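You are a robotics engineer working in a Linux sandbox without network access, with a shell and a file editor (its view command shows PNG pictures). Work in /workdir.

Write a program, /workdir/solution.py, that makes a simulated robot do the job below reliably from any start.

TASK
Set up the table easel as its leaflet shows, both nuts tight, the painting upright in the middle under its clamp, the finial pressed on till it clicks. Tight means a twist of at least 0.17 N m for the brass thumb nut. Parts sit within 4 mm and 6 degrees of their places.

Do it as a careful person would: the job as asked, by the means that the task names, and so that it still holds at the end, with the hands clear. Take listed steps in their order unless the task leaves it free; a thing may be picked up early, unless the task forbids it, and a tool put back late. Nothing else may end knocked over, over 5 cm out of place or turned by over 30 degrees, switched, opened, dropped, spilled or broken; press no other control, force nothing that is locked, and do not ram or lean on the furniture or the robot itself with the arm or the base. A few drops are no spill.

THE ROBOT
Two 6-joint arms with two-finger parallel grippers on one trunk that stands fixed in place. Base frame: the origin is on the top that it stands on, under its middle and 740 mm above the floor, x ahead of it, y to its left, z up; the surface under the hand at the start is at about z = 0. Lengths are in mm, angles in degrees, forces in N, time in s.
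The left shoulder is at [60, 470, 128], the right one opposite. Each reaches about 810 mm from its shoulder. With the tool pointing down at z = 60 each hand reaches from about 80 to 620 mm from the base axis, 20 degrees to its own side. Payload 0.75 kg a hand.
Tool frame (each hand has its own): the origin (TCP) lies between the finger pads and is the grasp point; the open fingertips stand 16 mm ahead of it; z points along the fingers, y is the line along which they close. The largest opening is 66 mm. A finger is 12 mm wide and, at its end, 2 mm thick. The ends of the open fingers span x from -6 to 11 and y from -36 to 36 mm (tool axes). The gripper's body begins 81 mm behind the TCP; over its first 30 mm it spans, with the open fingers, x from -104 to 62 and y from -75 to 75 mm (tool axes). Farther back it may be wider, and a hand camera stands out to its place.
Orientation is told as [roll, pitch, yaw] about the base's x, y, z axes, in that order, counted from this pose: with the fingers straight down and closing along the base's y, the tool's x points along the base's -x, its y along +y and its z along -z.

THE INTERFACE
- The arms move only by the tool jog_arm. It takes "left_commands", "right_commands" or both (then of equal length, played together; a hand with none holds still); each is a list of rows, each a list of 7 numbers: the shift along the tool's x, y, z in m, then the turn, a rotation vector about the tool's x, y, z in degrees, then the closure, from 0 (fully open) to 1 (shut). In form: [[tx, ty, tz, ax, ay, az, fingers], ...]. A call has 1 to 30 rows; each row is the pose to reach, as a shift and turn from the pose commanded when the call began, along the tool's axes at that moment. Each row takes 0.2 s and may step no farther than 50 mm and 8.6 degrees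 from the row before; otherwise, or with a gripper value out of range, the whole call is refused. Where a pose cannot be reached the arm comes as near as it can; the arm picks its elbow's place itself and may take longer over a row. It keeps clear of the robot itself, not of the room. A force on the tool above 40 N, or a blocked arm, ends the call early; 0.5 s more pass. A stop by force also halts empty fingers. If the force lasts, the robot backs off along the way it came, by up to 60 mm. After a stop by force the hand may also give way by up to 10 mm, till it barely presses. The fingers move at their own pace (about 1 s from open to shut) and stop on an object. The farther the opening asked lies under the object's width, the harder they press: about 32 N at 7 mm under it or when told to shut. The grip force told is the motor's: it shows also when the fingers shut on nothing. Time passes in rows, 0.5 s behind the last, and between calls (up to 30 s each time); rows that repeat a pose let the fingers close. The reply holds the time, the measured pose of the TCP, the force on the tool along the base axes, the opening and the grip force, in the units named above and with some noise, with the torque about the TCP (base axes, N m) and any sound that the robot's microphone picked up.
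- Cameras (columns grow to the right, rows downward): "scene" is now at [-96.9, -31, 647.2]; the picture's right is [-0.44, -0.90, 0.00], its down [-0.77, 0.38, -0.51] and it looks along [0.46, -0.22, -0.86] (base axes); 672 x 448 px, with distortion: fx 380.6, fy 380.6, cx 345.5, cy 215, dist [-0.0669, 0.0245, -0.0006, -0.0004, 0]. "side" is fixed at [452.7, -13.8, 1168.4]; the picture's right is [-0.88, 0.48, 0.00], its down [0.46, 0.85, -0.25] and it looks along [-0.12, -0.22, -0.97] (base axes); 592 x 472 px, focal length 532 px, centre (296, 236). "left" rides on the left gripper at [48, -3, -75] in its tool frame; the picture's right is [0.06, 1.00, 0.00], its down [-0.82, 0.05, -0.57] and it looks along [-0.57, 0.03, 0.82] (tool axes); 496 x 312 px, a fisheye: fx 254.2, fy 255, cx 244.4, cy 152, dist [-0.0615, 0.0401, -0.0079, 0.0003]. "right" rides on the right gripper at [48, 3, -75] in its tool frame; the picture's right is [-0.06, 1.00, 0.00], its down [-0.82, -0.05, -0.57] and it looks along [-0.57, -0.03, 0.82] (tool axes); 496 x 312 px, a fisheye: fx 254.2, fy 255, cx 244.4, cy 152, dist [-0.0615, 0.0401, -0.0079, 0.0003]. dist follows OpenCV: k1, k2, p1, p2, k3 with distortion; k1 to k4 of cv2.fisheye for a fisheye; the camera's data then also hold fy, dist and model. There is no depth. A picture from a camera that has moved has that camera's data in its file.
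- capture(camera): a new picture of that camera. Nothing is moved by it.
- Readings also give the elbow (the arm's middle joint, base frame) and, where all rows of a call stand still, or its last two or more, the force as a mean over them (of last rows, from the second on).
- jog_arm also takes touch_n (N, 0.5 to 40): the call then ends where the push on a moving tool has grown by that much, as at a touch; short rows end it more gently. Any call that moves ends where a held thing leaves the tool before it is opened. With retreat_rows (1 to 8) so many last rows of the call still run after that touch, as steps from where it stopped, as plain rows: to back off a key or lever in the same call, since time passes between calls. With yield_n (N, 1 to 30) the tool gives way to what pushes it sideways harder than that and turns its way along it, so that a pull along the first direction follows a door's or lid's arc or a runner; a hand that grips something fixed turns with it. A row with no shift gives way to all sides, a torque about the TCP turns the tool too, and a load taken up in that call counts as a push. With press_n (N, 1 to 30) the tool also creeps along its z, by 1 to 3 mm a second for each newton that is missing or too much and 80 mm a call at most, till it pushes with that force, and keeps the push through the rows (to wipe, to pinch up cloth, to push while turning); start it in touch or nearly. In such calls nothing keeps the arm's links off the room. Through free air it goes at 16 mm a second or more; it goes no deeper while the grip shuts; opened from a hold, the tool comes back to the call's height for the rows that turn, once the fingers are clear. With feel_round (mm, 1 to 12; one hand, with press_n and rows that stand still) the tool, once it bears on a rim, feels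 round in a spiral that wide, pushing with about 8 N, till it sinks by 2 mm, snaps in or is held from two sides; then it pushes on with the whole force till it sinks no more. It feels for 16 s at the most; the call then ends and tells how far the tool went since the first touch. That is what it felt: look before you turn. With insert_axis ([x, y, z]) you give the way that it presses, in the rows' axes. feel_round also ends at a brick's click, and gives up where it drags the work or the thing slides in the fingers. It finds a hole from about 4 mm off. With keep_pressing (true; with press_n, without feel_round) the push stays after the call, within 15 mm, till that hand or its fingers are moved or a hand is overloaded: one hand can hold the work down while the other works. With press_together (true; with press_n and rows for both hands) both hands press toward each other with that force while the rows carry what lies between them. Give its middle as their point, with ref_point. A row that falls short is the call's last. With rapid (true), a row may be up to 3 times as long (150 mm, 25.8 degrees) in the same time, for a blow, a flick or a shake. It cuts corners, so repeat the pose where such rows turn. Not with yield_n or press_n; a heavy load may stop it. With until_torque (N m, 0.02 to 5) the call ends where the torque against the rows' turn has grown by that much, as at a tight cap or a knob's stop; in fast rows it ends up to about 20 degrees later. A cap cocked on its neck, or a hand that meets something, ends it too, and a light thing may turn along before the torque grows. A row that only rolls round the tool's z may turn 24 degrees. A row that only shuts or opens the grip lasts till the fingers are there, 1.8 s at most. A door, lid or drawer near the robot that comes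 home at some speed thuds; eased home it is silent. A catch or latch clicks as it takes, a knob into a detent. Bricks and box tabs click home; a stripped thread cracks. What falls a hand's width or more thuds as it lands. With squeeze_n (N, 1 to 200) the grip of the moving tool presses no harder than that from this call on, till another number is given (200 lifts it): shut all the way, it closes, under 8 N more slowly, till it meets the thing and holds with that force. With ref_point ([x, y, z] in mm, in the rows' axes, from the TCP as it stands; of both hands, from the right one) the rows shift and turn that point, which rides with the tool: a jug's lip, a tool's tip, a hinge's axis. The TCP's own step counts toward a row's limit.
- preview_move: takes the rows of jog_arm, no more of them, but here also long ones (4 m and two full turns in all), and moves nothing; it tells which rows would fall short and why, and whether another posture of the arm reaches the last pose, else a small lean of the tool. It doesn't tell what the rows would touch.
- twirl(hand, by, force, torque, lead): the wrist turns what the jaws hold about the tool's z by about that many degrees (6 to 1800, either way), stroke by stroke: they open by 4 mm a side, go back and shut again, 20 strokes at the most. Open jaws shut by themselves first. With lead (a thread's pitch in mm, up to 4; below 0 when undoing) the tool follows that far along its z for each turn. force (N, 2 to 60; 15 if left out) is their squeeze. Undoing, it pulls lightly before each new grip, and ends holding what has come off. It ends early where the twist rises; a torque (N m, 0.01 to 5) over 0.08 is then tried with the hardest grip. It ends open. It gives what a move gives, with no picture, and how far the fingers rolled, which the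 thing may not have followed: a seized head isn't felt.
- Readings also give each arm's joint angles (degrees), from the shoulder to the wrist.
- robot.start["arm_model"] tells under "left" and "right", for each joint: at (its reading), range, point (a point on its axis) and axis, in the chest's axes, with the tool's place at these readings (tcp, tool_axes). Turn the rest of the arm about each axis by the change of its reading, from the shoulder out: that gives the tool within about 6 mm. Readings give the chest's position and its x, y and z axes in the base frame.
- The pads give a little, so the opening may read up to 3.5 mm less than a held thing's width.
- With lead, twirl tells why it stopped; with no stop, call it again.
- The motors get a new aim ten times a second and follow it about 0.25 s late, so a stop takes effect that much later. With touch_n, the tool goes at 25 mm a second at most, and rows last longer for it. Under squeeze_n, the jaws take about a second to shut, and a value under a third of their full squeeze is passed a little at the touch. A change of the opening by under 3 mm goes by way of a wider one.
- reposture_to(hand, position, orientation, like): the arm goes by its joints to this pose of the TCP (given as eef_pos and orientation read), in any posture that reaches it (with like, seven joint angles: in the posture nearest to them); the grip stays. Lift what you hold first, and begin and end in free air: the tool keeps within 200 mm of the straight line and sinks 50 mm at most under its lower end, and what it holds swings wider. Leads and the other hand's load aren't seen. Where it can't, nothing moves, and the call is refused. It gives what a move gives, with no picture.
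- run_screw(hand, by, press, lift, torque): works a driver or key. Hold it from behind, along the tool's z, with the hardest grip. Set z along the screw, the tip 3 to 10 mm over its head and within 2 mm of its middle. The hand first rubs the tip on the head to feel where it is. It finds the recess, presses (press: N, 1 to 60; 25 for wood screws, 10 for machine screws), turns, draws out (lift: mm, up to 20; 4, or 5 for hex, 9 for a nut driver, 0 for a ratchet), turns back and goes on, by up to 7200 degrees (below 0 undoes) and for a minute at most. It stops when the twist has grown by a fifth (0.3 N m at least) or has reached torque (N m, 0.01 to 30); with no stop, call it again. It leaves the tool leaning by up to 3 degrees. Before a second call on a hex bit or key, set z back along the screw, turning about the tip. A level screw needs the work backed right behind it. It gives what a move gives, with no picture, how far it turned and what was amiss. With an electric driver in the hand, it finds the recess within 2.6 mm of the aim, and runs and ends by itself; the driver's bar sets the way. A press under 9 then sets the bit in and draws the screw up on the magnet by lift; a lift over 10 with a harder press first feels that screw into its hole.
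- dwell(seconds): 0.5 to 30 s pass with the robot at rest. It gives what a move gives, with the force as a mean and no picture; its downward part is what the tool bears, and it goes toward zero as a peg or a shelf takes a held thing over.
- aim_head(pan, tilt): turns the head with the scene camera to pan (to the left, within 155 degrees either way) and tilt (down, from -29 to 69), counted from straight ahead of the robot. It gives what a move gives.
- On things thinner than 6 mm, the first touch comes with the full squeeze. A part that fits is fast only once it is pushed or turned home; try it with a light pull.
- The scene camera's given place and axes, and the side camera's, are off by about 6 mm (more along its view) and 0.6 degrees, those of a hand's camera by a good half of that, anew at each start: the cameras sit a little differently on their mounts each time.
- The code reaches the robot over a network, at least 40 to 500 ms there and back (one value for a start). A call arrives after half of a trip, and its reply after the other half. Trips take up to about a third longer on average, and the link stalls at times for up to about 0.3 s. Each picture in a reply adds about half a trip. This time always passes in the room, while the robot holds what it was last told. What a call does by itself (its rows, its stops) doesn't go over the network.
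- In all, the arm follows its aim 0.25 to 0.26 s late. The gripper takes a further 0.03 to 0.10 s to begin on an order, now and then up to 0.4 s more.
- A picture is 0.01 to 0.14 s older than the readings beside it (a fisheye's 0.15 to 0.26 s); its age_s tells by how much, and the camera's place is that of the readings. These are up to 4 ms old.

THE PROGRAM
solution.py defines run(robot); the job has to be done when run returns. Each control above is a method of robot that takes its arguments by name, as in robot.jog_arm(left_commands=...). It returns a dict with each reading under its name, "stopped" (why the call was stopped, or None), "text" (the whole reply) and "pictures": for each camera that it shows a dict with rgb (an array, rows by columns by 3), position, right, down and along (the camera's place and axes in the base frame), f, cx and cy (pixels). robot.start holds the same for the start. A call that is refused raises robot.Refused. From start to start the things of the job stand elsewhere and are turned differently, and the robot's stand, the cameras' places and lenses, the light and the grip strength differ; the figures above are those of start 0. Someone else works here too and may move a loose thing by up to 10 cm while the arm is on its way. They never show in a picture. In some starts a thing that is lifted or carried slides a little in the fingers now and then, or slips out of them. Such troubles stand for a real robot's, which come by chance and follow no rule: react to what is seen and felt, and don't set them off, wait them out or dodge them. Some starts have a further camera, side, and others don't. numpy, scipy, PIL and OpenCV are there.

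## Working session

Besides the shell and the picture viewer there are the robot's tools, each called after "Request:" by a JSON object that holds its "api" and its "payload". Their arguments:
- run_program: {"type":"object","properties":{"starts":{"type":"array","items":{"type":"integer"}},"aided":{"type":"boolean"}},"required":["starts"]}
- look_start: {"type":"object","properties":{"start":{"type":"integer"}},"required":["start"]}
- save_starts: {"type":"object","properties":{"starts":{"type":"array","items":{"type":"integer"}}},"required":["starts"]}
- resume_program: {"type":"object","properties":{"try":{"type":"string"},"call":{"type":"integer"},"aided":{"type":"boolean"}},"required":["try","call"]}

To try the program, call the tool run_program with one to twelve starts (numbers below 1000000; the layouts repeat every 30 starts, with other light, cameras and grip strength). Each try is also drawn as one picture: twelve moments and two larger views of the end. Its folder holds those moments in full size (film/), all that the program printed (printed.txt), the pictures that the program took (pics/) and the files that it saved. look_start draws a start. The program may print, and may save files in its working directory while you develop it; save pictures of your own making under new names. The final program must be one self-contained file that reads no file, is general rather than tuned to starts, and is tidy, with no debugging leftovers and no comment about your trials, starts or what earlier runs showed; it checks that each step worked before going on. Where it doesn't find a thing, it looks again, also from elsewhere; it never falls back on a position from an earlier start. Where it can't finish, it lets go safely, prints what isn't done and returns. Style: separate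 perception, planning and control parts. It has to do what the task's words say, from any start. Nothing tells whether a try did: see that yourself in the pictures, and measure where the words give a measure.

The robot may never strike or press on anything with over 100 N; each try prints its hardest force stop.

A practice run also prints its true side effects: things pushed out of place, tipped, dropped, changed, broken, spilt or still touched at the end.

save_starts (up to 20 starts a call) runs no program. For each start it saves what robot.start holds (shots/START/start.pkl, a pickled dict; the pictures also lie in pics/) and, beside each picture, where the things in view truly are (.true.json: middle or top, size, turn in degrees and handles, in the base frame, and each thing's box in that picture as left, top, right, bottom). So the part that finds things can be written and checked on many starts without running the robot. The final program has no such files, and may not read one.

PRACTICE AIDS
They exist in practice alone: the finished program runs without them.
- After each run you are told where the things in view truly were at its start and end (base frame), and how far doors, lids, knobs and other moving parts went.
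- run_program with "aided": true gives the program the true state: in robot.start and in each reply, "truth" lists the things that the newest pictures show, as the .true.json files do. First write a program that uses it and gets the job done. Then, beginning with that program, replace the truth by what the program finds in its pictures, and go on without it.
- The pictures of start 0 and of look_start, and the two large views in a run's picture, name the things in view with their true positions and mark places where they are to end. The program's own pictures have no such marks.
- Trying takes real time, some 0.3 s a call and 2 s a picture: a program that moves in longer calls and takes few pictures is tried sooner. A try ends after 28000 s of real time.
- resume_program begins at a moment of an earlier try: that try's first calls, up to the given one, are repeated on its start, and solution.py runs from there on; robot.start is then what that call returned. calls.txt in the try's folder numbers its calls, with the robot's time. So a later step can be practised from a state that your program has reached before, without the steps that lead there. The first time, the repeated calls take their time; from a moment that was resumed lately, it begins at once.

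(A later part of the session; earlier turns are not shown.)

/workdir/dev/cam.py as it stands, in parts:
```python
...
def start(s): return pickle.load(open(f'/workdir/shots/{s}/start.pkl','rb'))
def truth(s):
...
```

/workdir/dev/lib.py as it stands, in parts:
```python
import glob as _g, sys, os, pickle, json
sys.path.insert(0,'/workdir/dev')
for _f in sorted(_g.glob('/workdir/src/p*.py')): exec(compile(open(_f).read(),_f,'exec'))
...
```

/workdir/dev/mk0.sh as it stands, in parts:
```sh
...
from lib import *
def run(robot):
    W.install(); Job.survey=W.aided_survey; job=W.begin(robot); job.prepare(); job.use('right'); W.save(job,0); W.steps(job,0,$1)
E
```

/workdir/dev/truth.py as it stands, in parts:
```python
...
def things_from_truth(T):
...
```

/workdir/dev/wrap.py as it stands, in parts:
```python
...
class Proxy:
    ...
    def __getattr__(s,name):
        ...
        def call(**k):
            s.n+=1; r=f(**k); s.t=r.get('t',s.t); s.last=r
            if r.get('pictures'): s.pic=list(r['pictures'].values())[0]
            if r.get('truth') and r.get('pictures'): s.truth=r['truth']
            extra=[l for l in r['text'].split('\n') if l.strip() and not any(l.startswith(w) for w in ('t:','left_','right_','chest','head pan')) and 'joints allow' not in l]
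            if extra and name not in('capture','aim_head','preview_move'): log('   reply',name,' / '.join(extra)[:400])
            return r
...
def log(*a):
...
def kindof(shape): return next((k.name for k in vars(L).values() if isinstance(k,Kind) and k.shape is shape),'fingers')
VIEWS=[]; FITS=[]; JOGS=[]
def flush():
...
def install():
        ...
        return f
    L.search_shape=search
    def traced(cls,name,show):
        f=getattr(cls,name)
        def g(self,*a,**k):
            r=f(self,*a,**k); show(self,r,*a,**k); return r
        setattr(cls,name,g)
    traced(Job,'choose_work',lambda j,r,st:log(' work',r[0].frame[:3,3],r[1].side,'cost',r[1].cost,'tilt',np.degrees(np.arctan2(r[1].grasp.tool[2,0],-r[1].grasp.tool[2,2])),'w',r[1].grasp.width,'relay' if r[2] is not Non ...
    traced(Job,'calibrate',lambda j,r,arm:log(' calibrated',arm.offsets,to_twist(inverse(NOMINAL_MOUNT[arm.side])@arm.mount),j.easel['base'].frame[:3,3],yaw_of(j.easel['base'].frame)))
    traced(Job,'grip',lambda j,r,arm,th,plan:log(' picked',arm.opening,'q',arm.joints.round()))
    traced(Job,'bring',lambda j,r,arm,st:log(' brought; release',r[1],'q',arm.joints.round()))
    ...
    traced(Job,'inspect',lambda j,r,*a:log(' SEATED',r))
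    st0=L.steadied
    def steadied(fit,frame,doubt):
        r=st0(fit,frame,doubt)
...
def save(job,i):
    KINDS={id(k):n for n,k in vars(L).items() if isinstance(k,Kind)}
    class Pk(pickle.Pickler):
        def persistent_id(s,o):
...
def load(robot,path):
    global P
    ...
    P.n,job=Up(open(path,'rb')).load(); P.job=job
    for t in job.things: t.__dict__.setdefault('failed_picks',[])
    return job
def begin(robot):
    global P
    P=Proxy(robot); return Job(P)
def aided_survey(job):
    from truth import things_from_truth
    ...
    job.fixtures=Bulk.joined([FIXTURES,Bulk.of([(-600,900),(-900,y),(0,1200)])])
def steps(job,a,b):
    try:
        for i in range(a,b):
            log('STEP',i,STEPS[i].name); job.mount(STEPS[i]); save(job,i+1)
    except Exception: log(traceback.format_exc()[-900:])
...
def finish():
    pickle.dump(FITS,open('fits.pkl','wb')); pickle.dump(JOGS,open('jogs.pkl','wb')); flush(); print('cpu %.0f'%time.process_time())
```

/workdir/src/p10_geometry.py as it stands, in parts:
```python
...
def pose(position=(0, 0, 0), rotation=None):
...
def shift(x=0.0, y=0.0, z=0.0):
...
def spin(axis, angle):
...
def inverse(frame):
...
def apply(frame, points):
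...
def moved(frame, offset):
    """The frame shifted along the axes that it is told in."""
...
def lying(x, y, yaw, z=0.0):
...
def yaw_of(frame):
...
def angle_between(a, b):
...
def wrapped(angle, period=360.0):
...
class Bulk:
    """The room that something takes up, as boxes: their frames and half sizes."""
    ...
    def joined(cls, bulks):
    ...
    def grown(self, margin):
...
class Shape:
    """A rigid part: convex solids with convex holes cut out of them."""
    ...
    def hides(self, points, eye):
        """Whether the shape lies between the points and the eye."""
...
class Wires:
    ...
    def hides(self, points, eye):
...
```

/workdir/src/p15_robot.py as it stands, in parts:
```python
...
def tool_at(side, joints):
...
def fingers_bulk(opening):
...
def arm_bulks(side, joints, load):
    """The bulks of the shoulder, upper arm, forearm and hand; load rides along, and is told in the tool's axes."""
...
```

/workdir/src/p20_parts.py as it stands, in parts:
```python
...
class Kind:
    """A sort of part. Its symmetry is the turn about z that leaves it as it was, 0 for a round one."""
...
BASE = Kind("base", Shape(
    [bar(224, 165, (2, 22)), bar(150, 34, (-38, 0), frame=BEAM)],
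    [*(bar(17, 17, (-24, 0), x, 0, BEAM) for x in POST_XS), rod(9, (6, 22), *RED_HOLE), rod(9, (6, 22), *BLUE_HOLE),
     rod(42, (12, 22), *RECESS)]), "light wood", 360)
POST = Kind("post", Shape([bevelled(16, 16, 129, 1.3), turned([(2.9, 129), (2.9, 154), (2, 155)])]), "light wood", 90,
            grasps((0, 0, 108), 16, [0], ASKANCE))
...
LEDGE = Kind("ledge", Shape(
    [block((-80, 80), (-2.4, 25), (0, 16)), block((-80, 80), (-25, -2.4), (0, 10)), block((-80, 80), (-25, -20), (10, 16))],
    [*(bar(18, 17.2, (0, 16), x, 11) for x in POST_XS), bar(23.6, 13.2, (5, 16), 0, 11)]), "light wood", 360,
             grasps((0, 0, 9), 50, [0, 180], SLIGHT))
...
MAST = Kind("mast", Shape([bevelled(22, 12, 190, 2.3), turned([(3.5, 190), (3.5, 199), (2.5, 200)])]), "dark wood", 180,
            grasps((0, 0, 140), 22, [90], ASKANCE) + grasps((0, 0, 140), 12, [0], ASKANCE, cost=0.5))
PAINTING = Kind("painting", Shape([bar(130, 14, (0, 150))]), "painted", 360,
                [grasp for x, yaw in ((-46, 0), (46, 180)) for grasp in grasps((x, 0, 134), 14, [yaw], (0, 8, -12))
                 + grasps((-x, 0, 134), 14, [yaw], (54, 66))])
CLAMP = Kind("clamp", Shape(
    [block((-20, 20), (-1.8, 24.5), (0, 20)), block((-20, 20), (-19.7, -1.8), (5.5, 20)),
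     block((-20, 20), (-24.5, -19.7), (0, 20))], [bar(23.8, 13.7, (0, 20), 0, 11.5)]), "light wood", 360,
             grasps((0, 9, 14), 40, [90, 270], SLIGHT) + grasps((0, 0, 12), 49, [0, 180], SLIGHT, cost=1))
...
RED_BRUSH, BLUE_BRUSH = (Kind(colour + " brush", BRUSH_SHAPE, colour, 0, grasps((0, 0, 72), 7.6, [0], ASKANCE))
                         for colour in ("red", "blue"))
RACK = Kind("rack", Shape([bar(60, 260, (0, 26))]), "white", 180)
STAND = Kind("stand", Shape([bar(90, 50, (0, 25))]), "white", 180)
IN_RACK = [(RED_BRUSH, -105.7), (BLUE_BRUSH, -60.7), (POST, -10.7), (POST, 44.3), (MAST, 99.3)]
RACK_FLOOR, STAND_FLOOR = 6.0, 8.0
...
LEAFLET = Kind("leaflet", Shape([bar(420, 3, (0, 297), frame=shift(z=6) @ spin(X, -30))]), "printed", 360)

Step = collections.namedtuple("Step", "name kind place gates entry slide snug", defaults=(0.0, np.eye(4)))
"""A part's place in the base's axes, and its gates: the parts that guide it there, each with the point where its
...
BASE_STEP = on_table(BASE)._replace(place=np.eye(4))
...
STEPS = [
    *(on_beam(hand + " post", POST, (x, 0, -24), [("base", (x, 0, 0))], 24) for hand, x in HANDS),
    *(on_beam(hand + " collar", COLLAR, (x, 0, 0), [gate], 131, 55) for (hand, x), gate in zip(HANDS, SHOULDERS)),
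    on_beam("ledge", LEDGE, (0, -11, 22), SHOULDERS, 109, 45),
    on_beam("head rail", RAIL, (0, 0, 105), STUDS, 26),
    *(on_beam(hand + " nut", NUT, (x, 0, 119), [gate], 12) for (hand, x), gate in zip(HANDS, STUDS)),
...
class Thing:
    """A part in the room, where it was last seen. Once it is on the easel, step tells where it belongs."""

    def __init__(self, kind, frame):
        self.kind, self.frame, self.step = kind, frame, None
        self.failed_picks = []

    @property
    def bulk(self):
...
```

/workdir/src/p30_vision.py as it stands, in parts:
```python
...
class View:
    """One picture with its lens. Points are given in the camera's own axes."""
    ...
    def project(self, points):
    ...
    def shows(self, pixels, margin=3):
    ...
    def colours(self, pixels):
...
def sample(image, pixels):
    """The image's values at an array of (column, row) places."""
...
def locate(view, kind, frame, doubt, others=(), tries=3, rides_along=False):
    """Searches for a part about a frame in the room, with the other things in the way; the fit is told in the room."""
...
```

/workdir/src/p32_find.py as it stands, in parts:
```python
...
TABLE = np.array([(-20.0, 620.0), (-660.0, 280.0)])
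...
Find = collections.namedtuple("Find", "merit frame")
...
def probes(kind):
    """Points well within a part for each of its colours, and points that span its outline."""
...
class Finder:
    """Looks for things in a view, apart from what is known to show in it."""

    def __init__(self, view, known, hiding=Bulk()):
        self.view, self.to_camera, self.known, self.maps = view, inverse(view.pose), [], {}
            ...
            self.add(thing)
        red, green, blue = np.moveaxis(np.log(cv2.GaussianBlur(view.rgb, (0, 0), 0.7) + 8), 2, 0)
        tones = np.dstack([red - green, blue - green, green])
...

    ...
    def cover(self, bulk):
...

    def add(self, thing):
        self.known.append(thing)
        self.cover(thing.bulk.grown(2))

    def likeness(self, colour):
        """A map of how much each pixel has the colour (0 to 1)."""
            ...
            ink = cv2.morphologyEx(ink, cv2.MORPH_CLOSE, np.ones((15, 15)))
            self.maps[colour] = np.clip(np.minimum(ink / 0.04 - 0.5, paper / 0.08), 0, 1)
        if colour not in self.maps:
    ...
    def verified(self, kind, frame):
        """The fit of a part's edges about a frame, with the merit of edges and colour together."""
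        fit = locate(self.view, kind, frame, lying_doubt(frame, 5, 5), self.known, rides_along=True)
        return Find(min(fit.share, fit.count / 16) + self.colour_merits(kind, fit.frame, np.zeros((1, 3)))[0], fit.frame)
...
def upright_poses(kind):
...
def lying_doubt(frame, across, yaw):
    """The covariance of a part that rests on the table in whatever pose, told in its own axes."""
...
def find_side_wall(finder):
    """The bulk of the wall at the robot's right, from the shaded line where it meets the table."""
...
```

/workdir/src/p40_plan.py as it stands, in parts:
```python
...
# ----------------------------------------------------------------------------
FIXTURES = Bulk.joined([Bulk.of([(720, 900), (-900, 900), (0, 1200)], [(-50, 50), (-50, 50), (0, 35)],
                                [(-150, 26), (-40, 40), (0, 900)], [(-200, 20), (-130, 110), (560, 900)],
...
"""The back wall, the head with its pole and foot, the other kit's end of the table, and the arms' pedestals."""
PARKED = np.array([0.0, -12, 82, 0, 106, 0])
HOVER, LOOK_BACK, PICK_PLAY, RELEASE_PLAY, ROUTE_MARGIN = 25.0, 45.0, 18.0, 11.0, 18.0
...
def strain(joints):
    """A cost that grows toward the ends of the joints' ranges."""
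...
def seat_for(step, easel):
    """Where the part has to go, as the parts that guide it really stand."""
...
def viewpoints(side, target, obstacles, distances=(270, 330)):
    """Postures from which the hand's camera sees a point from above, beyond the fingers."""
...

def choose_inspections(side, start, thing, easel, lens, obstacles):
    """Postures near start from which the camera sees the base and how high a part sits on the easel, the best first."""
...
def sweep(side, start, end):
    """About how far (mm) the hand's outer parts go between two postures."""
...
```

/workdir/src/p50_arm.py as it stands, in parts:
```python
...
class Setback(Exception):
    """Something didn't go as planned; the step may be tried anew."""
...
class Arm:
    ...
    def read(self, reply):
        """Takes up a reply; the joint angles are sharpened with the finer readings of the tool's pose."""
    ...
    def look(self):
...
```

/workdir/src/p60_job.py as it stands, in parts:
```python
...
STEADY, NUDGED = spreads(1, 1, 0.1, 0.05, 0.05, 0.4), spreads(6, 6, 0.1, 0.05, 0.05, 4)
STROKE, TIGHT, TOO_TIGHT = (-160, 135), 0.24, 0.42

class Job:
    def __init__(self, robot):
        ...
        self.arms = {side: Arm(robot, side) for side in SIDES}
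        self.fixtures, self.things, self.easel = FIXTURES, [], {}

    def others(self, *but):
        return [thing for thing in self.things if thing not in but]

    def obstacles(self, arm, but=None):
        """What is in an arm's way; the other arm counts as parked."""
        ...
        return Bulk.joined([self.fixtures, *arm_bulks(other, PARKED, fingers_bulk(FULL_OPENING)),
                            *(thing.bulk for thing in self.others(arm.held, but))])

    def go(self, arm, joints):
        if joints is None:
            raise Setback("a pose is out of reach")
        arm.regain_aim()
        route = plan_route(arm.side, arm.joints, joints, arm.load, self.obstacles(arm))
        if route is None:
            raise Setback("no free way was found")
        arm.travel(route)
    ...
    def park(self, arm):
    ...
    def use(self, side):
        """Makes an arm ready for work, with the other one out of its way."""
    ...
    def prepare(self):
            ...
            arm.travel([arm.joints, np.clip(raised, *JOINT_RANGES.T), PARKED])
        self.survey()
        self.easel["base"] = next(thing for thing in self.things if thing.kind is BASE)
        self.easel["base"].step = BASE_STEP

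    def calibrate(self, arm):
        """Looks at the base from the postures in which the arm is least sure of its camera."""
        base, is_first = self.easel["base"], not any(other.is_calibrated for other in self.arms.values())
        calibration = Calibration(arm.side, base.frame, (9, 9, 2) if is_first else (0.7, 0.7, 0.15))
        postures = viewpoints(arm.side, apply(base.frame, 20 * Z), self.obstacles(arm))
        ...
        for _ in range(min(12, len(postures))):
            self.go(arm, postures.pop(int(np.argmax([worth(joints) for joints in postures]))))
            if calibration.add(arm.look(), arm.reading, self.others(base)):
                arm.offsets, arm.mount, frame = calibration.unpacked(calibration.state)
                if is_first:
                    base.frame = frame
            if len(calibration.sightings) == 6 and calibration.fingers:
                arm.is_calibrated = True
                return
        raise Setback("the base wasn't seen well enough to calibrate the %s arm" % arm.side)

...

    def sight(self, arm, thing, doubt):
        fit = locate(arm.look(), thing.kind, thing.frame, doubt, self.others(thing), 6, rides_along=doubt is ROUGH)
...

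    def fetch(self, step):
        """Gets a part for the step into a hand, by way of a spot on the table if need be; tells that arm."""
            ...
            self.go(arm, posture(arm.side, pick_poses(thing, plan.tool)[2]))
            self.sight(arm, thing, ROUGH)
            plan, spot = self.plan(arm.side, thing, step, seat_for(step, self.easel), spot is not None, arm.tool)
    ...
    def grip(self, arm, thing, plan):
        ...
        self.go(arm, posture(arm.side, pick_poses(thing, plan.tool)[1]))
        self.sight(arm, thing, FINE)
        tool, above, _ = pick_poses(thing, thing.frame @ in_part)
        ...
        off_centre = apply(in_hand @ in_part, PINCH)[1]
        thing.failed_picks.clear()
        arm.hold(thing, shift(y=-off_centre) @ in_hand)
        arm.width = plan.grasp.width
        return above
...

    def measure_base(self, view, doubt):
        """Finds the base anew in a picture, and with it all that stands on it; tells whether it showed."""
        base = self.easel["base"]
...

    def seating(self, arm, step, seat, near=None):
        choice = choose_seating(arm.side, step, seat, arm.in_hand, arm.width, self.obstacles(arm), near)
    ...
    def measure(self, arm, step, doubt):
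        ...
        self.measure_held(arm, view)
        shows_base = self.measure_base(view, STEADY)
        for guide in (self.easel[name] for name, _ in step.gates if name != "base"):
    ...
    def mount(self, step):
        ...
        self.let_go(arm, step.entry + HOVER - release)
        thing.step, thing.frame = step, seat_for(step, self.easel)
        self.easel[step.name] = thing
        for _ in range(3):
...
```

```bash
cd /workdir; cat > src/p37_room.py <<'E'
# ----------------------------------------------------------------------------
# Perception: what stands where
# ----------------------------------------------------------------------------
class Room:
    """The fixtures, the things on the table, and by their names the parts of the easel as far as it is built."""

    FOUND, MATCHED = 1.25, 0.45

    def __init__(self):
        self.fixtures, self.things, self.easel = FIXTURES, [], {}

    def others(self, *but):
        return [thing for thing in self.things if thing not in but]

    def of_kind(self, kind):
        return [thing for thing in self.things if thing.kind is kind]

    def missing(self):
        """The kinds of the kit's parts whose place isn't known, large ones first."""
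        wanted = collections.Counter(step.kind for step in STEPS) - collections.Counter(thing.kind for thing in self.things)
        return sorted(wanted.elements(), key=lambda kind: -np.prod(kind.shape.high - kind.shape.low))

    def move(self, thing, frame):
        """Notes a thing's new frame; what stands in or on it goes along."""
        for rider in self.things:
            if rider.holder is thing:
                rider.frame = frame @ inverse(thing.frame) @ rider.frame
        thing.frame = frame

    def note(self, finder, kind, frame, holder=None):
        thing = Thing(kind, frame, holder)
        self.things.append(thing)
        finder.add(thing)
        return thing

    def furnish(self, finder):
        """Finds the base, the rack, the painting on its stand and the leaflet; tells whether all are known now."""
        facing = [spin(Z, yaw) for yaw in range(-130, -49, 5)]
        for kind, looks, poses in ((BASE, BASE, upright_poses(BASE)), (RACK, FULL_RACK, upright_poses(FULL_RACK)),
                                   (STAND, FULL_STAND, facing), (LEAFLET, LEAFLET, facing)):
            found = Find(0.0, None) if self.of_kind(kind) else finder.find(looks, poses, TABLE + ((0, 100), (0, 0)))
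            if found.merit > self.FOUND - 0.15:
                thing = self.note(finder, kind, found.frame)
                for part, place in CONTENTS.get(kind, ()):
                    self.note(finder, part, found.frame @ place, thing)
                if kind is BASE:
                    self.easel["base"], thing.step = thing, BASE_STEP
        return all(self.of_kind(kind) for kind in (BASE, RACK, STAND, LEAFLET))

    def search(self, finder):
        """Notes the missing parts that show."""
        for kind in self.missing():
            found = finder.find(kind, upright_poses(kind))
            if found.merit > self.FOUND:
                self.note(finder, kind, found.frame)

    def confirm(self, finder, thing, is_near=False):
        """Measures a thing anew in a hand's view; tells whether it showed about where it was thought to be."""
        doubt = lying_doubt(thing.frame, *((2, 2) if is_near else (10, 7) if thing.is_rough else (5, 4)))
        yaws = MISTAKABLE.get(thing.kind, (0,)) if thing.is_rough else (0,)
        fit = max((locate(finder.view, thing.kind, thing.frame @ spin(Z, yaw), doubt, self.others(thing), 6) for yaw in yaws),
                  key=lambda fit: fit.share)
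        if fit.share < self.MATCHED or fit.count < 20 or finder.colour_share(thing.kind, fit.frame, self.others(thing)) < 0.25:
            return False
        self.move(thing, fit.frame)
        thing.is_rough = False
        return True

    def refresh(self, finder):
        """Measures the things that a hand's view shows well and that were seen only from afar; forgets those that are gone."""
        for thing in [thing for thing in self.things if thing.is_rough]:
            if finder.shown_share(thing.kind, thing.frame, self.others(thing)) > (0.7 if thing.kind.grasps else 0.4):
                if not self.confirm(finder, thing) and thing.kind.grasps and thing.holder is None:
                    self.things.remove(thing)

    def measure_base(self, view, doubt):
        """Finds the base anew in a picture, and with it all that stands on it; tells whether it showed."""
        base = self.easel["base"]
        fit = locate(view, BASE, lying(*base.frame[:2, 3], yaw_of(base.frame)), doubt, self.others(base))
        if fit.share < 0.55 or fit.count < 60:
            return False
        self.move(base, fit.frame)
        return True
E
python3 - <<'E'
p='/workdir/src/p20_parts.py'; s=open(p).read()
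a=s.index('IN_RACK = '); b=s.index('Step = collections')
s=s[:a]+'''LEAFLET = Kind("leaflet", Shape([bar(422, 3, (0, 301), frame=shift(z=2) @ spin(X, -30))]), "printed", 360)
CONTENTS = {RACK: [(kind, shift(0, y, 6)) for kind, y in ((RED_BRUSH, -105.7), (BLUE_BRUSH, -60.7), (POST, -10.7),
                                                          (POST, 44.3), (MAST, 99.3))],
            STAND: [(PAINTING, shift(z=8))]}
FULL_RACK = Kind("full rack", Shape([*RACK.shape.solids, bar(16, 16, (26, 135), 0, -10.7), bar(16, 16, (26, 135), 0, 44.3),
                                     bar(22, 12, (26, 196), 0, 99.3)]), ["white", "light wood", "light wood", "dark wood"], 360)
FULL_STAND = Kind("full stand", Shape([bar(130, 14, (8, 158)), *STAND.shape.solids]), ["painted", "white"], 360)
MISTAKABLE = {LEDGE: (0, 180), CLAMP: (0, 90, 180, 270)}
"""The turns in which a part looks much the same from afar."""

'''+s[b:]
s=s.replace('''    def __init__(self, kind, frame):
        self.kind, self.frame, self.step = kind, frame, None
        self.failed_picks = []
''','''    def __init__(self, kind, frame, holder=None):
        self.kind, self.frame, self.holder, self.step = kind, frame, holder, None
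        self.is_rough, self.failed_picks = True, []
''')
open(p,'w').write(s)

p='/workdir/src/p32_find.py'; s=open(p).read()
a=s.index('    def __init__(self, view, known'); b=s.index('        red, green, blue')
s=s[:a]+'''    def __init__(self, view, hiding=Bulk()):
        self.view, self.to_camera, self.known, self.maps = view, inverse(view.pose), [], {}
        self.free = view.shows(np.dstack(np.meshgrid(*map(np.arange, view.size))), 1).astype(np.float32)
        self.cover(Bulk.joined([hiding, *(shape.bulk.at(view.pose @ frame) for shape, frame in view.blockers)]))
'''+s[b:]
s=s.replace('''    def add(self, thing):
        self.known.append(thing)
        self.cover(thing.bulk.grown(2))
''','''    def add(self, *things):
        self.known += things
        self.cover(Bulk.joined(thing.bulk for thing in things).grown(2))

    def shown(self, kind, frame, others):
        """The pixels of those points within a part that are in view and that no other thing hides, and their share."""
        points = apply(self.to_camera @ frame, next(iter(probes(kind)[0].values())))
        pixels = self.view.project(points)
        is_shown = self.view.shows(pixels)
        for shape, place in self.view.blockers + [(other.kind.shape, self.to_camera @ other.frame) for other in others]:
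            is_shown &= ~shape.hides(apply(inverse(place), points), inverse(place)[:3, 3])
        return pixels[is_shown], is_shown.mean()

    def shown_share(self, kind, frame, others):
        return self.shown(kind, frame, others)[1]

    def colour_share(self, kind, frame, others):
        pixels, share = self.shown(kind, frame, others)
        return sample(self.likeness(kind.colours[0]), pixels).mean() if share else 0.0
''')
s=s.replace("lying_doubt(frame, 5, 5)","lying_doubt(frame, 3.5 + kind.shape.radius / 20, 5)")
s=s.replace("paper / 0.08)","paper / 0.1 + 1.5)")
open(p,'w').write(s)

p='/workdir/src/p40_plan.py'; s=open(p).read()
a=s.index('FIXTURES = '); b=s.index('PARKED = ')
fx='''OTHER_KIT = Bulk.of([(150, 700), (290, 700), (0, 85)], [(350, 700), (245, 290), (0, 85)])
FIXTURES = Bulk.joined([Bulk.of([(720, 900), (-900, 900), (0, 1200)], [(-50, 50), (-50, 50), (0, 35)],
                                [(-150, 26), (-40, 40), (0, 900)], [(-200, 20), (-130, 110), (560, 900)]),
                        OTHER_KIT, *(PEDESTAL_BULK.at(pose(shoulder)) for shoulder in SHOULDER.values())])
"""The back wall, the head with its pole and foot, the other kit's end of the table, and the arms' pedestals."""


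'''
s=s[:a]+s[b:]
s=s.replace('''def choose_inspections(''','''def choose_overlook(side, start, spot, obstacles):
    """A posture near start from which the hand's camera looks steeply down on a spot, or None."""
    def cost(joints):
        eye = (tool_at(side, joints) @ NOMINAL_MOUNT[side])[:3, 3]
        return angle_between(eye - spot, Z) / 15 + strain(joints) + sweep(side, start, joints) / 500

    return min(viewpoints(side, spot, obstacles, (300, 360)), key=cost, default=None)


def choose_inspections(''')
open(p,'w').write(s)
p='/workdir/src/p37_room.py'; s=open(p).read()
s=s.replace('class Room:',fx+'class Room:')
open(p,'w').write(s)

p='/workdir/src/p60_job.py'; s=open(p).read()
s=s.replace('''        self.fixtures, self.things, self.easel = FIXTURES, [], {}

    def others(self, *but):
        return [thing for thing in self.things if thing not in but]
''','''        self.room, self.head_error = Room(), np.zeros(3)
        self.easel = self.room.easel
''')
s=s.replace('self.others(','self.room.others(').replace('self.fixtures','self.room.fixtures').replace('self.things','self.room.things')
a=s.index('    def measure_base('); b=s.index('    def seating(')
s=s[:a]+s[b:]
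s=s.replace('self.measure_base(','self.room.measure_base(')
s=s.replace('''    def go(self, arm, joints):
''','''    def go(self, arm, joints, slack=0.0):
''').replace("arm.load, self.obstacles(arm))\n        if route","arm.load, self.obstacles(arm).grown(slack))\n        if route")
a=s.index('        self.survey()\n'); b=s.index('    def calibrate(')
s=s[:a]+'''        for finder in self.head_views():
            if self.room.furnish(finder):
                self.room.fixtures = Bulk.joined([FIXTURES, find_side_wall(finder)])
                self.room.search(finder)
                return self.look_round(*(step.kind for step in STEPS))
        raise Setback("the base, the rack, the painting or the leaflet wasn't found")

    def head_views(self):
        """Pictures of the table from the head, in one turn of it after the other, with the arms out of the way."""
        for arm in self.arms.values():
            self.park(arm)
        for pan, tilt in ((-28, 58), (-12, 62), (-42, 54)):
            self.robot.aim_head(pan=pan, tilt=tilt)
            view = View(self.robot.capture(camera="scene")["pictures"]["scene"])
            view.pose = moved(view.pose, self.head_error)
            finder = Finder(view, Bulk.joined([OTHER_KIT, *(arm.bulk for arm in self.arms.values())]))
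            finder.add(*self.room.things)
            yield finder

    def look_round(self, *kinds):
        """Looks down with a hand's camera on all that was seen only from afar, and further while such parts are missing."""
        arm, room, spots = self.use("right"), self.room, list(LOOK_SPOTS)
        arm.closure = 0.0
        while spots:
            rough = [thing.frame[:3, 3] for thing in room.things if thing.is_rough and thing.holder is None]
            worths = [sum(np.exp(-np.linalg.norm(place - spot) ** 3 / 150 ** 3) for place in rough) for spot in spots]
            if max(worths) < 0.6 and not set(kinds) & set(room.missing()):
                return
            joints = choose_overlook(arm.side, arm.joints, spots.pop(int(np.argmax(worths))), self.obstacles(arm))
            if joints is not None:
                self.go(arm, joints)
                finder = Finder(arm.look(), OTHER_KIT)
                room.refresh(finder)
                finder.add(*room.things)
                room.search(finder)

'''+s[b:]
s=s.replace('''self.obstacles(arm))

        def worth''','''self.obstacles(arm).grown(15))

        def worth''').replace("for joints in postures]))))\n","for joints in postures]))), slack=12)\n")
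s=s.replace('''                if is_first:
                    base.frame = frame
''','''                if is_first:
                    error = frame[:3, 3] - base.frame[:3, 3]
                    for thing in self.room.things:
                        thing.frame = moved(thing.frame, error)
                    base.frame, base.is_rough, self.head_error = frame, False, self.head_error + error
''')
s=s.replace("(9, 9, 2) if is_first","(12, 12, 2) if is_first")
a=s.index('    def sight('); b=s.index('    def fetch(')
s=s[:a]+'''    def sight(self, arm, thing, is_near=False):
        if not self.room.confirm(Finder(arm.look()), thing, is_near):
            self.room.things.remove(thing)
            raise Setback("the part isn't where it was seen")

'''+s[b:]
s=s.replace("self.sight(arm, thing, ROUGH)","self.sight(arm, thing)").replace("self.sight(arm, thing, FINE)","self.sight(arm, thing, is_near=True)")
s=s.replace("        thing.failed_picks.clear()\n","        thing.failed_picks.clear()\n        thing.holder = thing.step and thing.holder\n")
s=s.replace("        thing.step, thing.frame = step, seat_for(step, self.easel)\n","        thing.step, thing.frame, thing.holder = step, seat_for(step, self.easel), self.easel[\"base\"]\n")
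s=s.replace("STROKE, TIGHT,","LOOK_SPOTS = [np.array([x, y, 0.0]) for y in (-470, -330, -100, 80) for x in (330, 450, 200)]\nSTROKE, TIGHT,")
s+='''

def run(robot):
    job = Job(robot)
    job.prepare()
    for step in STEPS:
        job.mount(step)
'''
open(p,'w').write(s)

p='/workdir/dev/wrap.py'; s=open(p).read()
s=s.replace("if r.get('pictures'): s.pic=list(r['pictures'].values())[0]","if r.get('pictures'): s.pic=list(r['pictures'].values())[0]")
s=s.replace("    for t in job.things: t.__dict__.setdefault('failed_picks',[])\n","")
a=s.index('def aided_survey'); b=s.index('def steps')
s=s[:a]+s[b:]
s=s.replace("    traced(Job,'calibrate'",'''    fi=Finder.__init__
    def finit(f,view,hiding=Bulk()):
        fi(f,view,hiding); LOOKS.append(dict(n=P.n,pic=P.pic,pose=view.pose,doubt=view.doubt,blockers=[(FINGERS.index(a),b) for a,b in view.blockers],hiding=(hiding.frames,hiding.halves),things=[(KINDS[id(t.kind)],t.frame,t.is_rough) for t in P.job.room.things]))
    Finder.__init__=finit
    ff=Finder.find
    def find(f,kind,*a):
        L.QUIET=True; r=ff(f,kind,*a); L.QUIET=False
        if r.frame is not None:
            log('  find',kind.name,r.merit,r.frame[:3,3].round(),round(yaw_of(r.frame)),'up',r.frame[2,:3])
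            if not VIEWS or VIEWS[-1][1] is not f.view: flush(); VIEWS.append((P.n,f.view,[]))
            VIEWS[-1][2].append((kind.shape,f.to_camera@r.frame,[]))
        return r
    Finder.find=find
    traced(Room,'confirm',lambda rm,r,f,th,*a,**k:log('  confirm',th.kind.name,r,'colour %.2f'%f.colour_share(th.kind,th.frame,rm.others(th)),th.frame[:2,3].round(),round(yaw_of(th.frame))))
    traced(Job,'calibrate\'''')
s=s.replace("VIEWS=[]; FITS=[]; JOGS=[]","VIEWS=[]; FITS=[]; JOGS=[]; LOOKS=[]; KINDS={id(k):n for n,k in vars(L).items() if isinstance(k,Kind)}")
s=s.replace("    KINDS={id(k):n for n,k in vars(L).items() if isinstance(k,Kind)}\n    class","    class")
s=s.replace("P=Proxy(robot); return Job(P)","P=Proxy(robot); P.job=Job(P); return P.job")
s=s.replace("pickle.dump(FITS,open('fits.pkl','wb'));","pickle.dump(FITS,open('fits.pkl','wb')); pickle.dump(LOOKS,open('looks.pkl','wb'));")
s=s.replace("def steps(job,a,b):\n    try:\n","def steps(job,a,b):\n    try:\n        if a<0: job.prepare(); save(job,0); a=0; log('missing',[k.name for k in job.room.missing()],'rough',[t.kind.name for t in job.room.things if t.is_rough and not t.holder])\n")
open(p,'w').write(s)
open('/workdir/dev/mk0.sh','w').write('''#!/bin/bash
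cat > /workdir/solution.py <<E
import sys; sys.path.insert(0,'/workdir/dev')
import wrap as W
from lib import *
def run(robot):
    W.install(); W.steps(W.begin(robot),-1,$1)
E
''')
E
cat > dev/t_find.py <<'E'
import sys,time; sys.path.insert(0,'/workdir/dev')
from lib import *
from truth import things_from_truth
ims=[]
for s in map(int,sys.argv[1:]):
    st=C.start(s); v=View(st['pictures']['scene']); T=things_from_truth(C.truth(s)); t0=time.time()
    arms=Bulk.joined([OTHER_KIT]+[b for side in SIDES for b in arm_bulks(side,np.delete(st[side+'_joint angles'],2)*JOINT_SIGNS[side],fingers_bulk(66))])
    F=Finder(v,arms); out=[]; R=Room(); ok=R.furnish(F); R.search(F)
    for t in R.things:
        e=min(((np.linalg.norm((o.frame-t.frame)[:2,3]),wrapped(yaw_of(t.frame)-yaw_of(o.frame),t.kind.symmetry or 1e-3)) for o in T if o.kind is t.kind),default=(0,0))
        if e[0]>30 or abs(e[1])>20: out.append('%s(%d,%d)'%(t.kind.name,*e))
    print(s,ok,[t.frame[:2,3].astype(int).tolist() for t in R.of_kind(LEAFLET)],*out,'missing',*[k.name for k in R.missing()],'%.0fs'%(time.time()-t0),flush=True)
E
(python3 dev/t_find.py $(seq 20 39) > /tmp/b.txt; ) & python3 dev/t_find.py $(seq 0 19); wait; cat /tmp/b.txt
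```

```text
  File "<stdin>", line 197
    open('/workdir/dev/mk0.sh','w').write('''#!/bin/bash
                                          ^
SyntaxError: unterminated triple-quoted string literal (detected at line 203)
bash: syntax error near unexpected token `('
bash: `        if e[0]>30 or abs(e[1])>20: out.append('%s(%d,%d)'%(t.kind.name,*e))'
```

```bash
cd /tmp/bash_jobs.$UID/; d=$(grep -l "unterminated triple" */stderr | tail -1); echo $d; ls -la $(dirname $d); ls /workdir/src; head -c 300 /workdir/dev/t_find.py
```

```text
total 16
drwx------ 4 agent agent 4096 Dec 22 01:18 .
drwxrwxrwt 4 root  root  4096 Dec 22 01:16 ..
drwx------ 2 agent agent 4096 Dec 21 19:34 0a42cc3c8b47
drwx------ 2 agent agent 4096 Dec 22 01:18 33440af609a8
p00_head.py
p10_geometry.py
p15_robot.py
p20_parts.py
p30_vision.py
p32_find.py
p35_calib.py
p37_room.py
p40_plan.py
p50_arm.py
p60_job.py
import sys,time; sys.path.insert(0,'/workdir/dev')
from lib import *
from truth import things_from_truth
ims=[]
for s in map(int,sys.argv[1:]):
    st=C.start(s); v=View(st['pictures']['scene']); T=things_from_truth(C.truth(s)); t0=time.time()
    arms=Bulk.joined([b for side in SIDES for b in arm_bdirname: missing operand
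Try 'dirname --help' for more information.
```

```bash
cd /workdir; python3 - <<'EOF'
p='/workdir/src/p20_parts.py'; s=open(p).read()
a=s.index('IN_RACK = '); b=s.index('Step = collections')
s=s[:a]+'''LEAFLET = Kind("leaflet", Shape([bar(422, 3, (0, 301), frame=shift(z=2) @ spin(X, -30))]), "printed", 360)
CONTENTS = {RACK: [(kind, shift(0, y, 6)) for kind, y in ((RED_BRUSH, -105.7), (BLUE_BRUSH, -60.7), (POST, -10.7),
                                                          (POST, 44.3), (MAST, 99.3))],
            STAND: [(PAINTING, shift(z=8))]}
FULL_RACK = Kind("full rack", Shape([*RACK.shape.solids, bar(16, 16, (26, 135), 0, -10.7), bar(16, 16, (26, 135), 0, 44.3),
                                     bar(22, 12, (26, 196), 0, 99.3)]), ["white", "light wood", "light wood", "dark wood"], 360)
FULL_STAND = Kind("full stand", Shape([bar(130, 14, (8, 158)), *STAND.shape.solids]), ["painted", "white"], 360)
MISTAKABLE = {LEDGE: (0, 180), CLAMP: (0, 90, 180, 270)}
"""The turns in which a part looks much the same from afar."""

'''+s[b:]
s=s.replace('''    def __init__(self, kind, frame):
        self.kind, self.frame, self.step = kind, frame, None
        self.failed_picks = []
''','''    def __init__(self, kind, frame, holder=None):
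        self.kind, self.frame, self.holder, self.step = kind, frame, holder, None
        self.is_rough, self.failed_picks = True, []
''')
open(p,'w').write(s)

p='/workdir/src/p32_find.py'; s=open(p).read()
a=s.index('    def __init__(self, view, known'); b=s.index('        red, green, blue')
s=s[:a]+'''    def __init__(self, view, hiding=Bulk()):
        self.view, self.to_camera, self.known, self.maps = view, inverse(view.pose), [], {}
        self.free = view.shows(np.dstack(np.meshgrid(*map(np.arange, view.size))), 1).astype(np.float32)
        self.cover(Bulk.joined([hiding, *(shape.bulk.at(view.pose @ frame) for shape, frame in view.blockers)]))
'''+s[b:]
s=s.replace('''    def add(self, thing):
        self.known.append(thing)
        self.cover(thing.bulk.grown(2))
''','''    def add(self, *things):
        self.known += things
        self.cover(Bulk.joined(thing.bulk for thing in things).grown(2))

    def shown(self, kind, frame, others):
        """The pixels of those points within a part that are in view and that no other thing hides, and their share."""
        points = apply(self.to_camera @ frame, next(iter(probes(kind)[0].values())))
        pixels = self.view.project(points)
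        is_shown = self.view.shows(pixels)
        for shape, place in self.view.blockers + [(other.kind.shape, self.to_camera @ other.frame) for other in others]:
            is_shown &= ~shape.hides(apply(inverse(place), points), inverse(place)[:3, 3])
        return pixels[is_shown], is_shown.mean()

    def colour_share(self, kind, frame, others):
        pixels, share = self.shown(kind, frame, others)
        return sample(self.likeness(kind.colours[0]), pixels).mean() if share else 0.0
''')
s=s.replace("lying_doubt(frame, 5, 5)","lying_doubt(frame, 3.5 + kind.shape.radius / 20, 5)")
s=s.replace("paper / 0.08)","paper / 0.1 + 1.5)")
open(p,'w').write(s)

p='/workdir/src/p40_plan.py'; s=open(p).read()
a=s.index('FIXTURES = '); b=s.index('PARKED = ')
fx='''OTHER_KIT = Bulk.of([(150, 700), (290, 700), (0, 85)], [(350, 700), (245, 290), (0, 85)])
FIXTURES = Bulk.joined([Bulk.of([(720, 900), (-900, 900), (0, 1200)], [(-50, 50), (-50, 50), (0, 35)],
                                [(-150, 26), (-40, 40), (0, 900)], [(-200, 20), (-130, 110), (560, 900)]),
                        OTHER_KIT, *(PEDESTAL_BULK.at(pose(shoulder)) for shoulder in SHOULDER.values())])
"""The back wall, the head with its pole and foot, the other kit's end of the table, and the arms' pedestals."""


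'''
s=s[:a]+s[b:]
s=s.replace('''def choose_inspections(''','''def choose_overlook(side, start, spot, obstacles):
    """A posture near start from which the hand's camera looks steeply down on a spot, or None."""
    def cost(joints):
        eye = (tool_at(side, joints) @ NOMINAL_MOUNT[side])[:3, 3]
        return angle_between(eye - spot, Z) / 15 + strain(joints) + sweep(side, start, joints) / 500

    return min(viewpoints(side, spot, obstacles, (300, 360)), key=cost, default=None)


def choose_inspections(''')
open(p,'w').write(s)
p='/workdir/src/p37_room.py'; s=open(p).read()
s=s.replace('class Room:',fx+'class Room:').replace("finder.shown_share(thing.kind, thing.frame, self.others(thing))","finder.shown(thing.kind, thing.frame, self.others(thing))[1]")
open(p,'w').write(s)

p='/workdir/src/p60_job.py'; s=open(p).read()
s=s.replace('''        self.fixtures, self.things, self.easel = FIXTURES, [], {}

    def others(self, *but):
        return [thing for thing in self.things if thing not in but]
''','''        self.room, self.head_error = Room(), np.zeros(3)
        self.easel = self.room.easel
''')
s=s.replace('self.others(','self.room.others(').replace('self.fixtures','self.room.fixtures').replace('self.things','self.room.things')
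a=s.index('    def measure_base('); b=s.index('    def seating(')
s=s[:a]+s[b:]
s=s.replace('self.measure_base(','self.room.measure_base(')
s=s.replace('''    def go(self, arm, joints):
''','''    def go(self, arm, joints, slack=0.0):
''').replace("arm.load, self.obstacles(arm))\n        if route","arm.load, self.obstacles(arm).grown(slack))\n        if route")
a=s.index('        self.survey()\n'); b=s.index('    def calibrate(')
s=s[:a]+'''        for finder in self.head_views():
            if self.room.furnish(finder):
                self.room.fixtures = Bulk.joined([FIXTURES, find_side_wall(finder)])
                self.room.search(finder)
                return self.look_round(*(step.kind for step in STEPS))
        raise Setback("the base, the rack, the painting or the leaflet wasn't found")

    def head_views(self):
        """Pictures of the table from the head, in one turn of it after the other, with the arms out of the way."""
        for arm in self.arms.values():
            self.park(arm)
        for pan, tilt in ((-28, 58), (-12, 62), (-42, 54)):
            self.robot.aim_head(pan=pan, tilt=tilt)
            view = View(self.robot.capture(camera="scene")["pictures"]["scene"])
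            view.pose = moved(view.pose, self.head_error)
            finder = Finder(view, Bulk.joined([OTHER_KIT, *(arm.bulk for arm in self.arms.values())]))
            finder.add(*self.room.things)
            yield finder

    def look_round(self, *kinds):
        """Looks down with a hand's camera on all that was seen only from afar, and further while such parts are missing."""
        arm, room, spots = self.use("right"), self.room, list(LOOK_SPOTS)
        arm.closure = 0.0
        while spots:
            rough = [thing.frame[:3, 3] for thing in room.things if thing.is_rough and thing.holder is None]
            worths = [sum(np.exp(-np.linalg.norm(place - spot) ** 3 / 150 ** 3) for place in rough) for spot in spots]
            if max(worths) < 0.6 and not set(kinds) & set(room.missing()):
                return
            joints = choose_overlook(arm.side, arm.joints, spots.pop(int(np.argmax(worths))), self.obstacles(arm))
            if joints is not None:
                self.go(arm, joints)
                finder = Finder(arm.look(), OTHER_KIT)
                room.refresh(finder)
                finder.add(*room.things)
                room.search(finder)

'''+s[b:]
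s=s.replace('''self.obstacles(arm))

        def worth''','''self.obstacles(arm).grown(15))

        def worth''').replace("for joints in postures]))))\n","for joints in postures]))), slack=12)\n")
s=s.replace('''                if is_first:
                    base.frame = frame
''','''                if is_first:
                    error = frame[:3, 3] - base.frame[:3, 3]
                    for thing in self.room.things:
                        thing.frame = moved(thing.frame, error)
                    base.frame, base.is_rough, self.head_error = frame, False, self.head_error + error
''')
s=s.replace("(9, 9, 2) if is_first","(12, 12, 2) if is_first")
a=s.index('    def sight('); b=s.index('    def fetch(')
s=s[:a]+'''    def sight(self, arm, thing, is_near=False):
        if not self.room.confirm(Finder(arm.look()), thing, is_near):
            self.room.things.remove(thing)
            raise Setback("the part isn't where it was seen")

'''+s[b:]
s=s.replace("self.sight(arm, thing, ROUGH)","self.sight(arm, thing)").replace("self.sight(arm, thing, FINE)","self.sight(arm, thing, is_near=True)")
s=s.replace("        thing.failed_picks.clear()\n","        thing.failed_picks.clear()\n        thing.holder = thing.step and thing.holder\n")
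s=s.replace("        thing.step, thing.frame = step, seat_for(step, self.easel)\n","        thing.step, thing.frame, thing.holder = step, seat_for(step, self.easel), self.easel[\"base\"]\n")
s=s.replace("STROKE, TIGHT,","LOOK_SPOTS = [np.array([x, y, 0.0]) for y in (-470, -330, -100, 80) for x in (330, 450, 200)]\nSTROKE, TIGHT,")
open(p,'w').write(s)

p='/workdir/dev/wrap.py'; s=open(p).read()
s=s.replace("    for t in job.things: t.__dict__.setdefault('failed_picks',[])\n","")
a=s.index('def aided_survey'); b=s.index('def steps')
s=s[:a]+s[b:]
s=s.replace("    traced(Job,'calibrate'",'''    fi=Finder.__init__
    def finit(f,view,hiding=Bulk()):
        fi(f,view,hiding); LOOKS.append(dict(n=P.n,pic=P.pic,pose=view.pose,doubt=view.doubt,blockers=[(FINGERS.index(a),b) for a,b in view.blockers],hiding=(hiding.frames,hiding.halves),things=[(KINDS[id(t.kind)],t.frame,t.is_rough) for t in P.job.room.things]))
    Finder.__init__=finit
    ff=Finder.find
    def find(f,kind,*a):
        L.QUIET=True; r=ff(f,kind,*a); L.QUIET=False
        if r.frame is not None:
            log('  find',kind.name,r.merit,r.frame[:3,3].round(),round(yaw_of(r.frame)),'up',r.frame[2,:3])
            if not VIEWS or VIEWS[-1][1] is not f.view: flush(); VIEWS.append((P.n,f.view,[]))
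            VIEWS[-1][2].append((kind.shape,f.to_camera@r.frame,[]))
        return r
    Finder.find=find
    traced(Room,'confirm',lambda rm,r,f,th,*a,**k:log('  confirm',th.kind.name,r,'colour %.2f'%f.colour_share(th.kind,th.frame,rm.others(th)),th.frame[:2,3].round(),round(yaw_of(th.frame))))
    traced(Job,'calibrate\'''')
s=s.replace("VIEWS=[]; FITS=[]; JOGS=[]","VIEWS=[]; FITS=[]; JOGS=[]; LOOKS=[]; KINDS={id(k):n for n,k in vars(L).items() if isinstance(k,Kind)}")
s=s.replace("    KINDS={id(k):n for n,k in vars(L).items() if isinstance(k,Kind)}\n    class","    class")
s=s.replace("P=Proxy(robot); return Job(P)","P=Proxy(robot); P.job=Job(P); return P.job")
s=s.replace("pickle.dump(FITS,open('fits.pkl','wb'));","pickle.dump(FITS,open('fits.pkl','wb')); pickle.dump(LOOKS,open('looks.pkl','wb'));")
s=s.replace("def steps(job,a,b):\n    try:\n","def steps(job,a,b):\n    try:\n        if a<0: job.prepare(); save(job,0); a=0; log('missing',[k.name for k in job.room.missing()],'rough',[t.kind.name for t in job.room.things if t.is_rough and not t.holder])\n")
open(p,'w').write(s)
EOF
sed -i 's/^    W.install(); Job.survey.*/    W.install(); W.steps(W.begin(robot),-1,$1)/' dev/mk0.sh
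cat > dev/t_find.py <<'EOF'
import sys,time; sys.path.insert(0,'/workdir/dev')
from lib import *
from truth import things_from_truth
ims=[]
for s in map(int,sys.argv[1:]):
    st=C.start(s); v=View(st['pictures']['scene']); T=things_from_truth(C.truth(s)); t0=time.time()
    arms=Bulk.joined([OTHER_KIT]+[b for side in SIDES for b in arm_bulks(side,np.delete(st[side+'_joint angles'],2)*JOINT_SIGNS[side],fingers_bulk(66))])
    F=Finder(v,arms); out=[]; R=Room(); ok=R.furnish(F); R.search(F)
    for t in R.things:
        e=min(((np.linalg.norm((o.frame-t.frame)[:2,3]),wrapped(yaw_of(t.frame)-yaw_of(o.frame),t.kind.symmetry or 1e-3)) for o in T if o.kind is t.kind),default=(0,0))
        if e[0]>30 or abs(e[1])>20: out.append('%s(%d,%d)'%(t.kind.name,*e))
    print(s,ok,[t.frame[:2,3].astype(int).tolist() for t in R.of_kind(LEAFLET)],*out,'missing',*[k.name for k in R.missing()],'%.0fs'%(time.time()-t0),flush=True)
EOF
(python3 dev/t_find.py $(seq 20 39) > /tmp/b.txt; ) & python3 dev/t_find.py $(seq 0 19); wait; cat /tmp/b.txt
```

```text
0 True [[505, -381]] missing 13s
1 True [[552, -157]] missing finial 12s
2 True [[530, -189]] missing 10s
3 False [] missing 12s
4 True [[525, -317]] missing dipper 12s
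5 True [[527, -266]] missing 12s
6 True [[512, -293]] missing 14s
7 True [[522, -333]] missing 14s
8 False [[535, -267]] missing painting dipper 15s
9 True [[531, -333]] missing finial 12s
10 True [[535, -278]] missing 13s
11 True [[510, -281]] missing 12s
12 False [[533, -361]] missing painting dipper collar finial 12s
13 True [[563, -180]] missing 10s
14 True [[538, -164]] missing 10s
15 True [[540, -236]] missing nut 11s
16 True [[519, -300]] missing finial 12s
17 True [[551, -261]] missing finial 13s
18 True [[523, -381]] missing finial 11s
19 True [[536, -272]] missing 12s
20 False [[518, -322]] missing painting 14s
21 True [[658, -307]] missing 14s
22 True [[545, -279]] missing 9s
23 True [[481, -265]] missing 10s
24 True [[480, -223]] missing finial 12s
25 True [[539, -232]] missing 12s
26 True [[538, -251]] missing finial 13s
27 False [] finial(240,0) missing dipper 17s
28 True [[461, -262]] missing dipper 16s
29 True [[534, -251]] dipper(36,0) missing 14s
30 True [[508, -371]] missing 12s
31 True [[548, -175]] missing finial 11s
32 True [[517, -181]] missing dipper 12s
33 False [] finial(62,0) missing dipper mast post post red brush blue brush 13s
34 False [[529, -317]] missing painting 13s
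35 True [[540, -272]] missing 11s
36 True [[494, -291]] missing 15s
37 True [[533, -350]] missing 12s
38 True [[549, -280]] missing dipper 12s
39 True [[533, -335]] missing finial 11s
```

```bash
cd /workdir; dev/mk0.sh 0; cat solution.py
```

```text
import sys; sys.path.insert(0,'/workdir/dev')
import wrap as W
from lib import *
def run(robot):
    W.install(); W.steps(W.begin(robot),-1,0)
```

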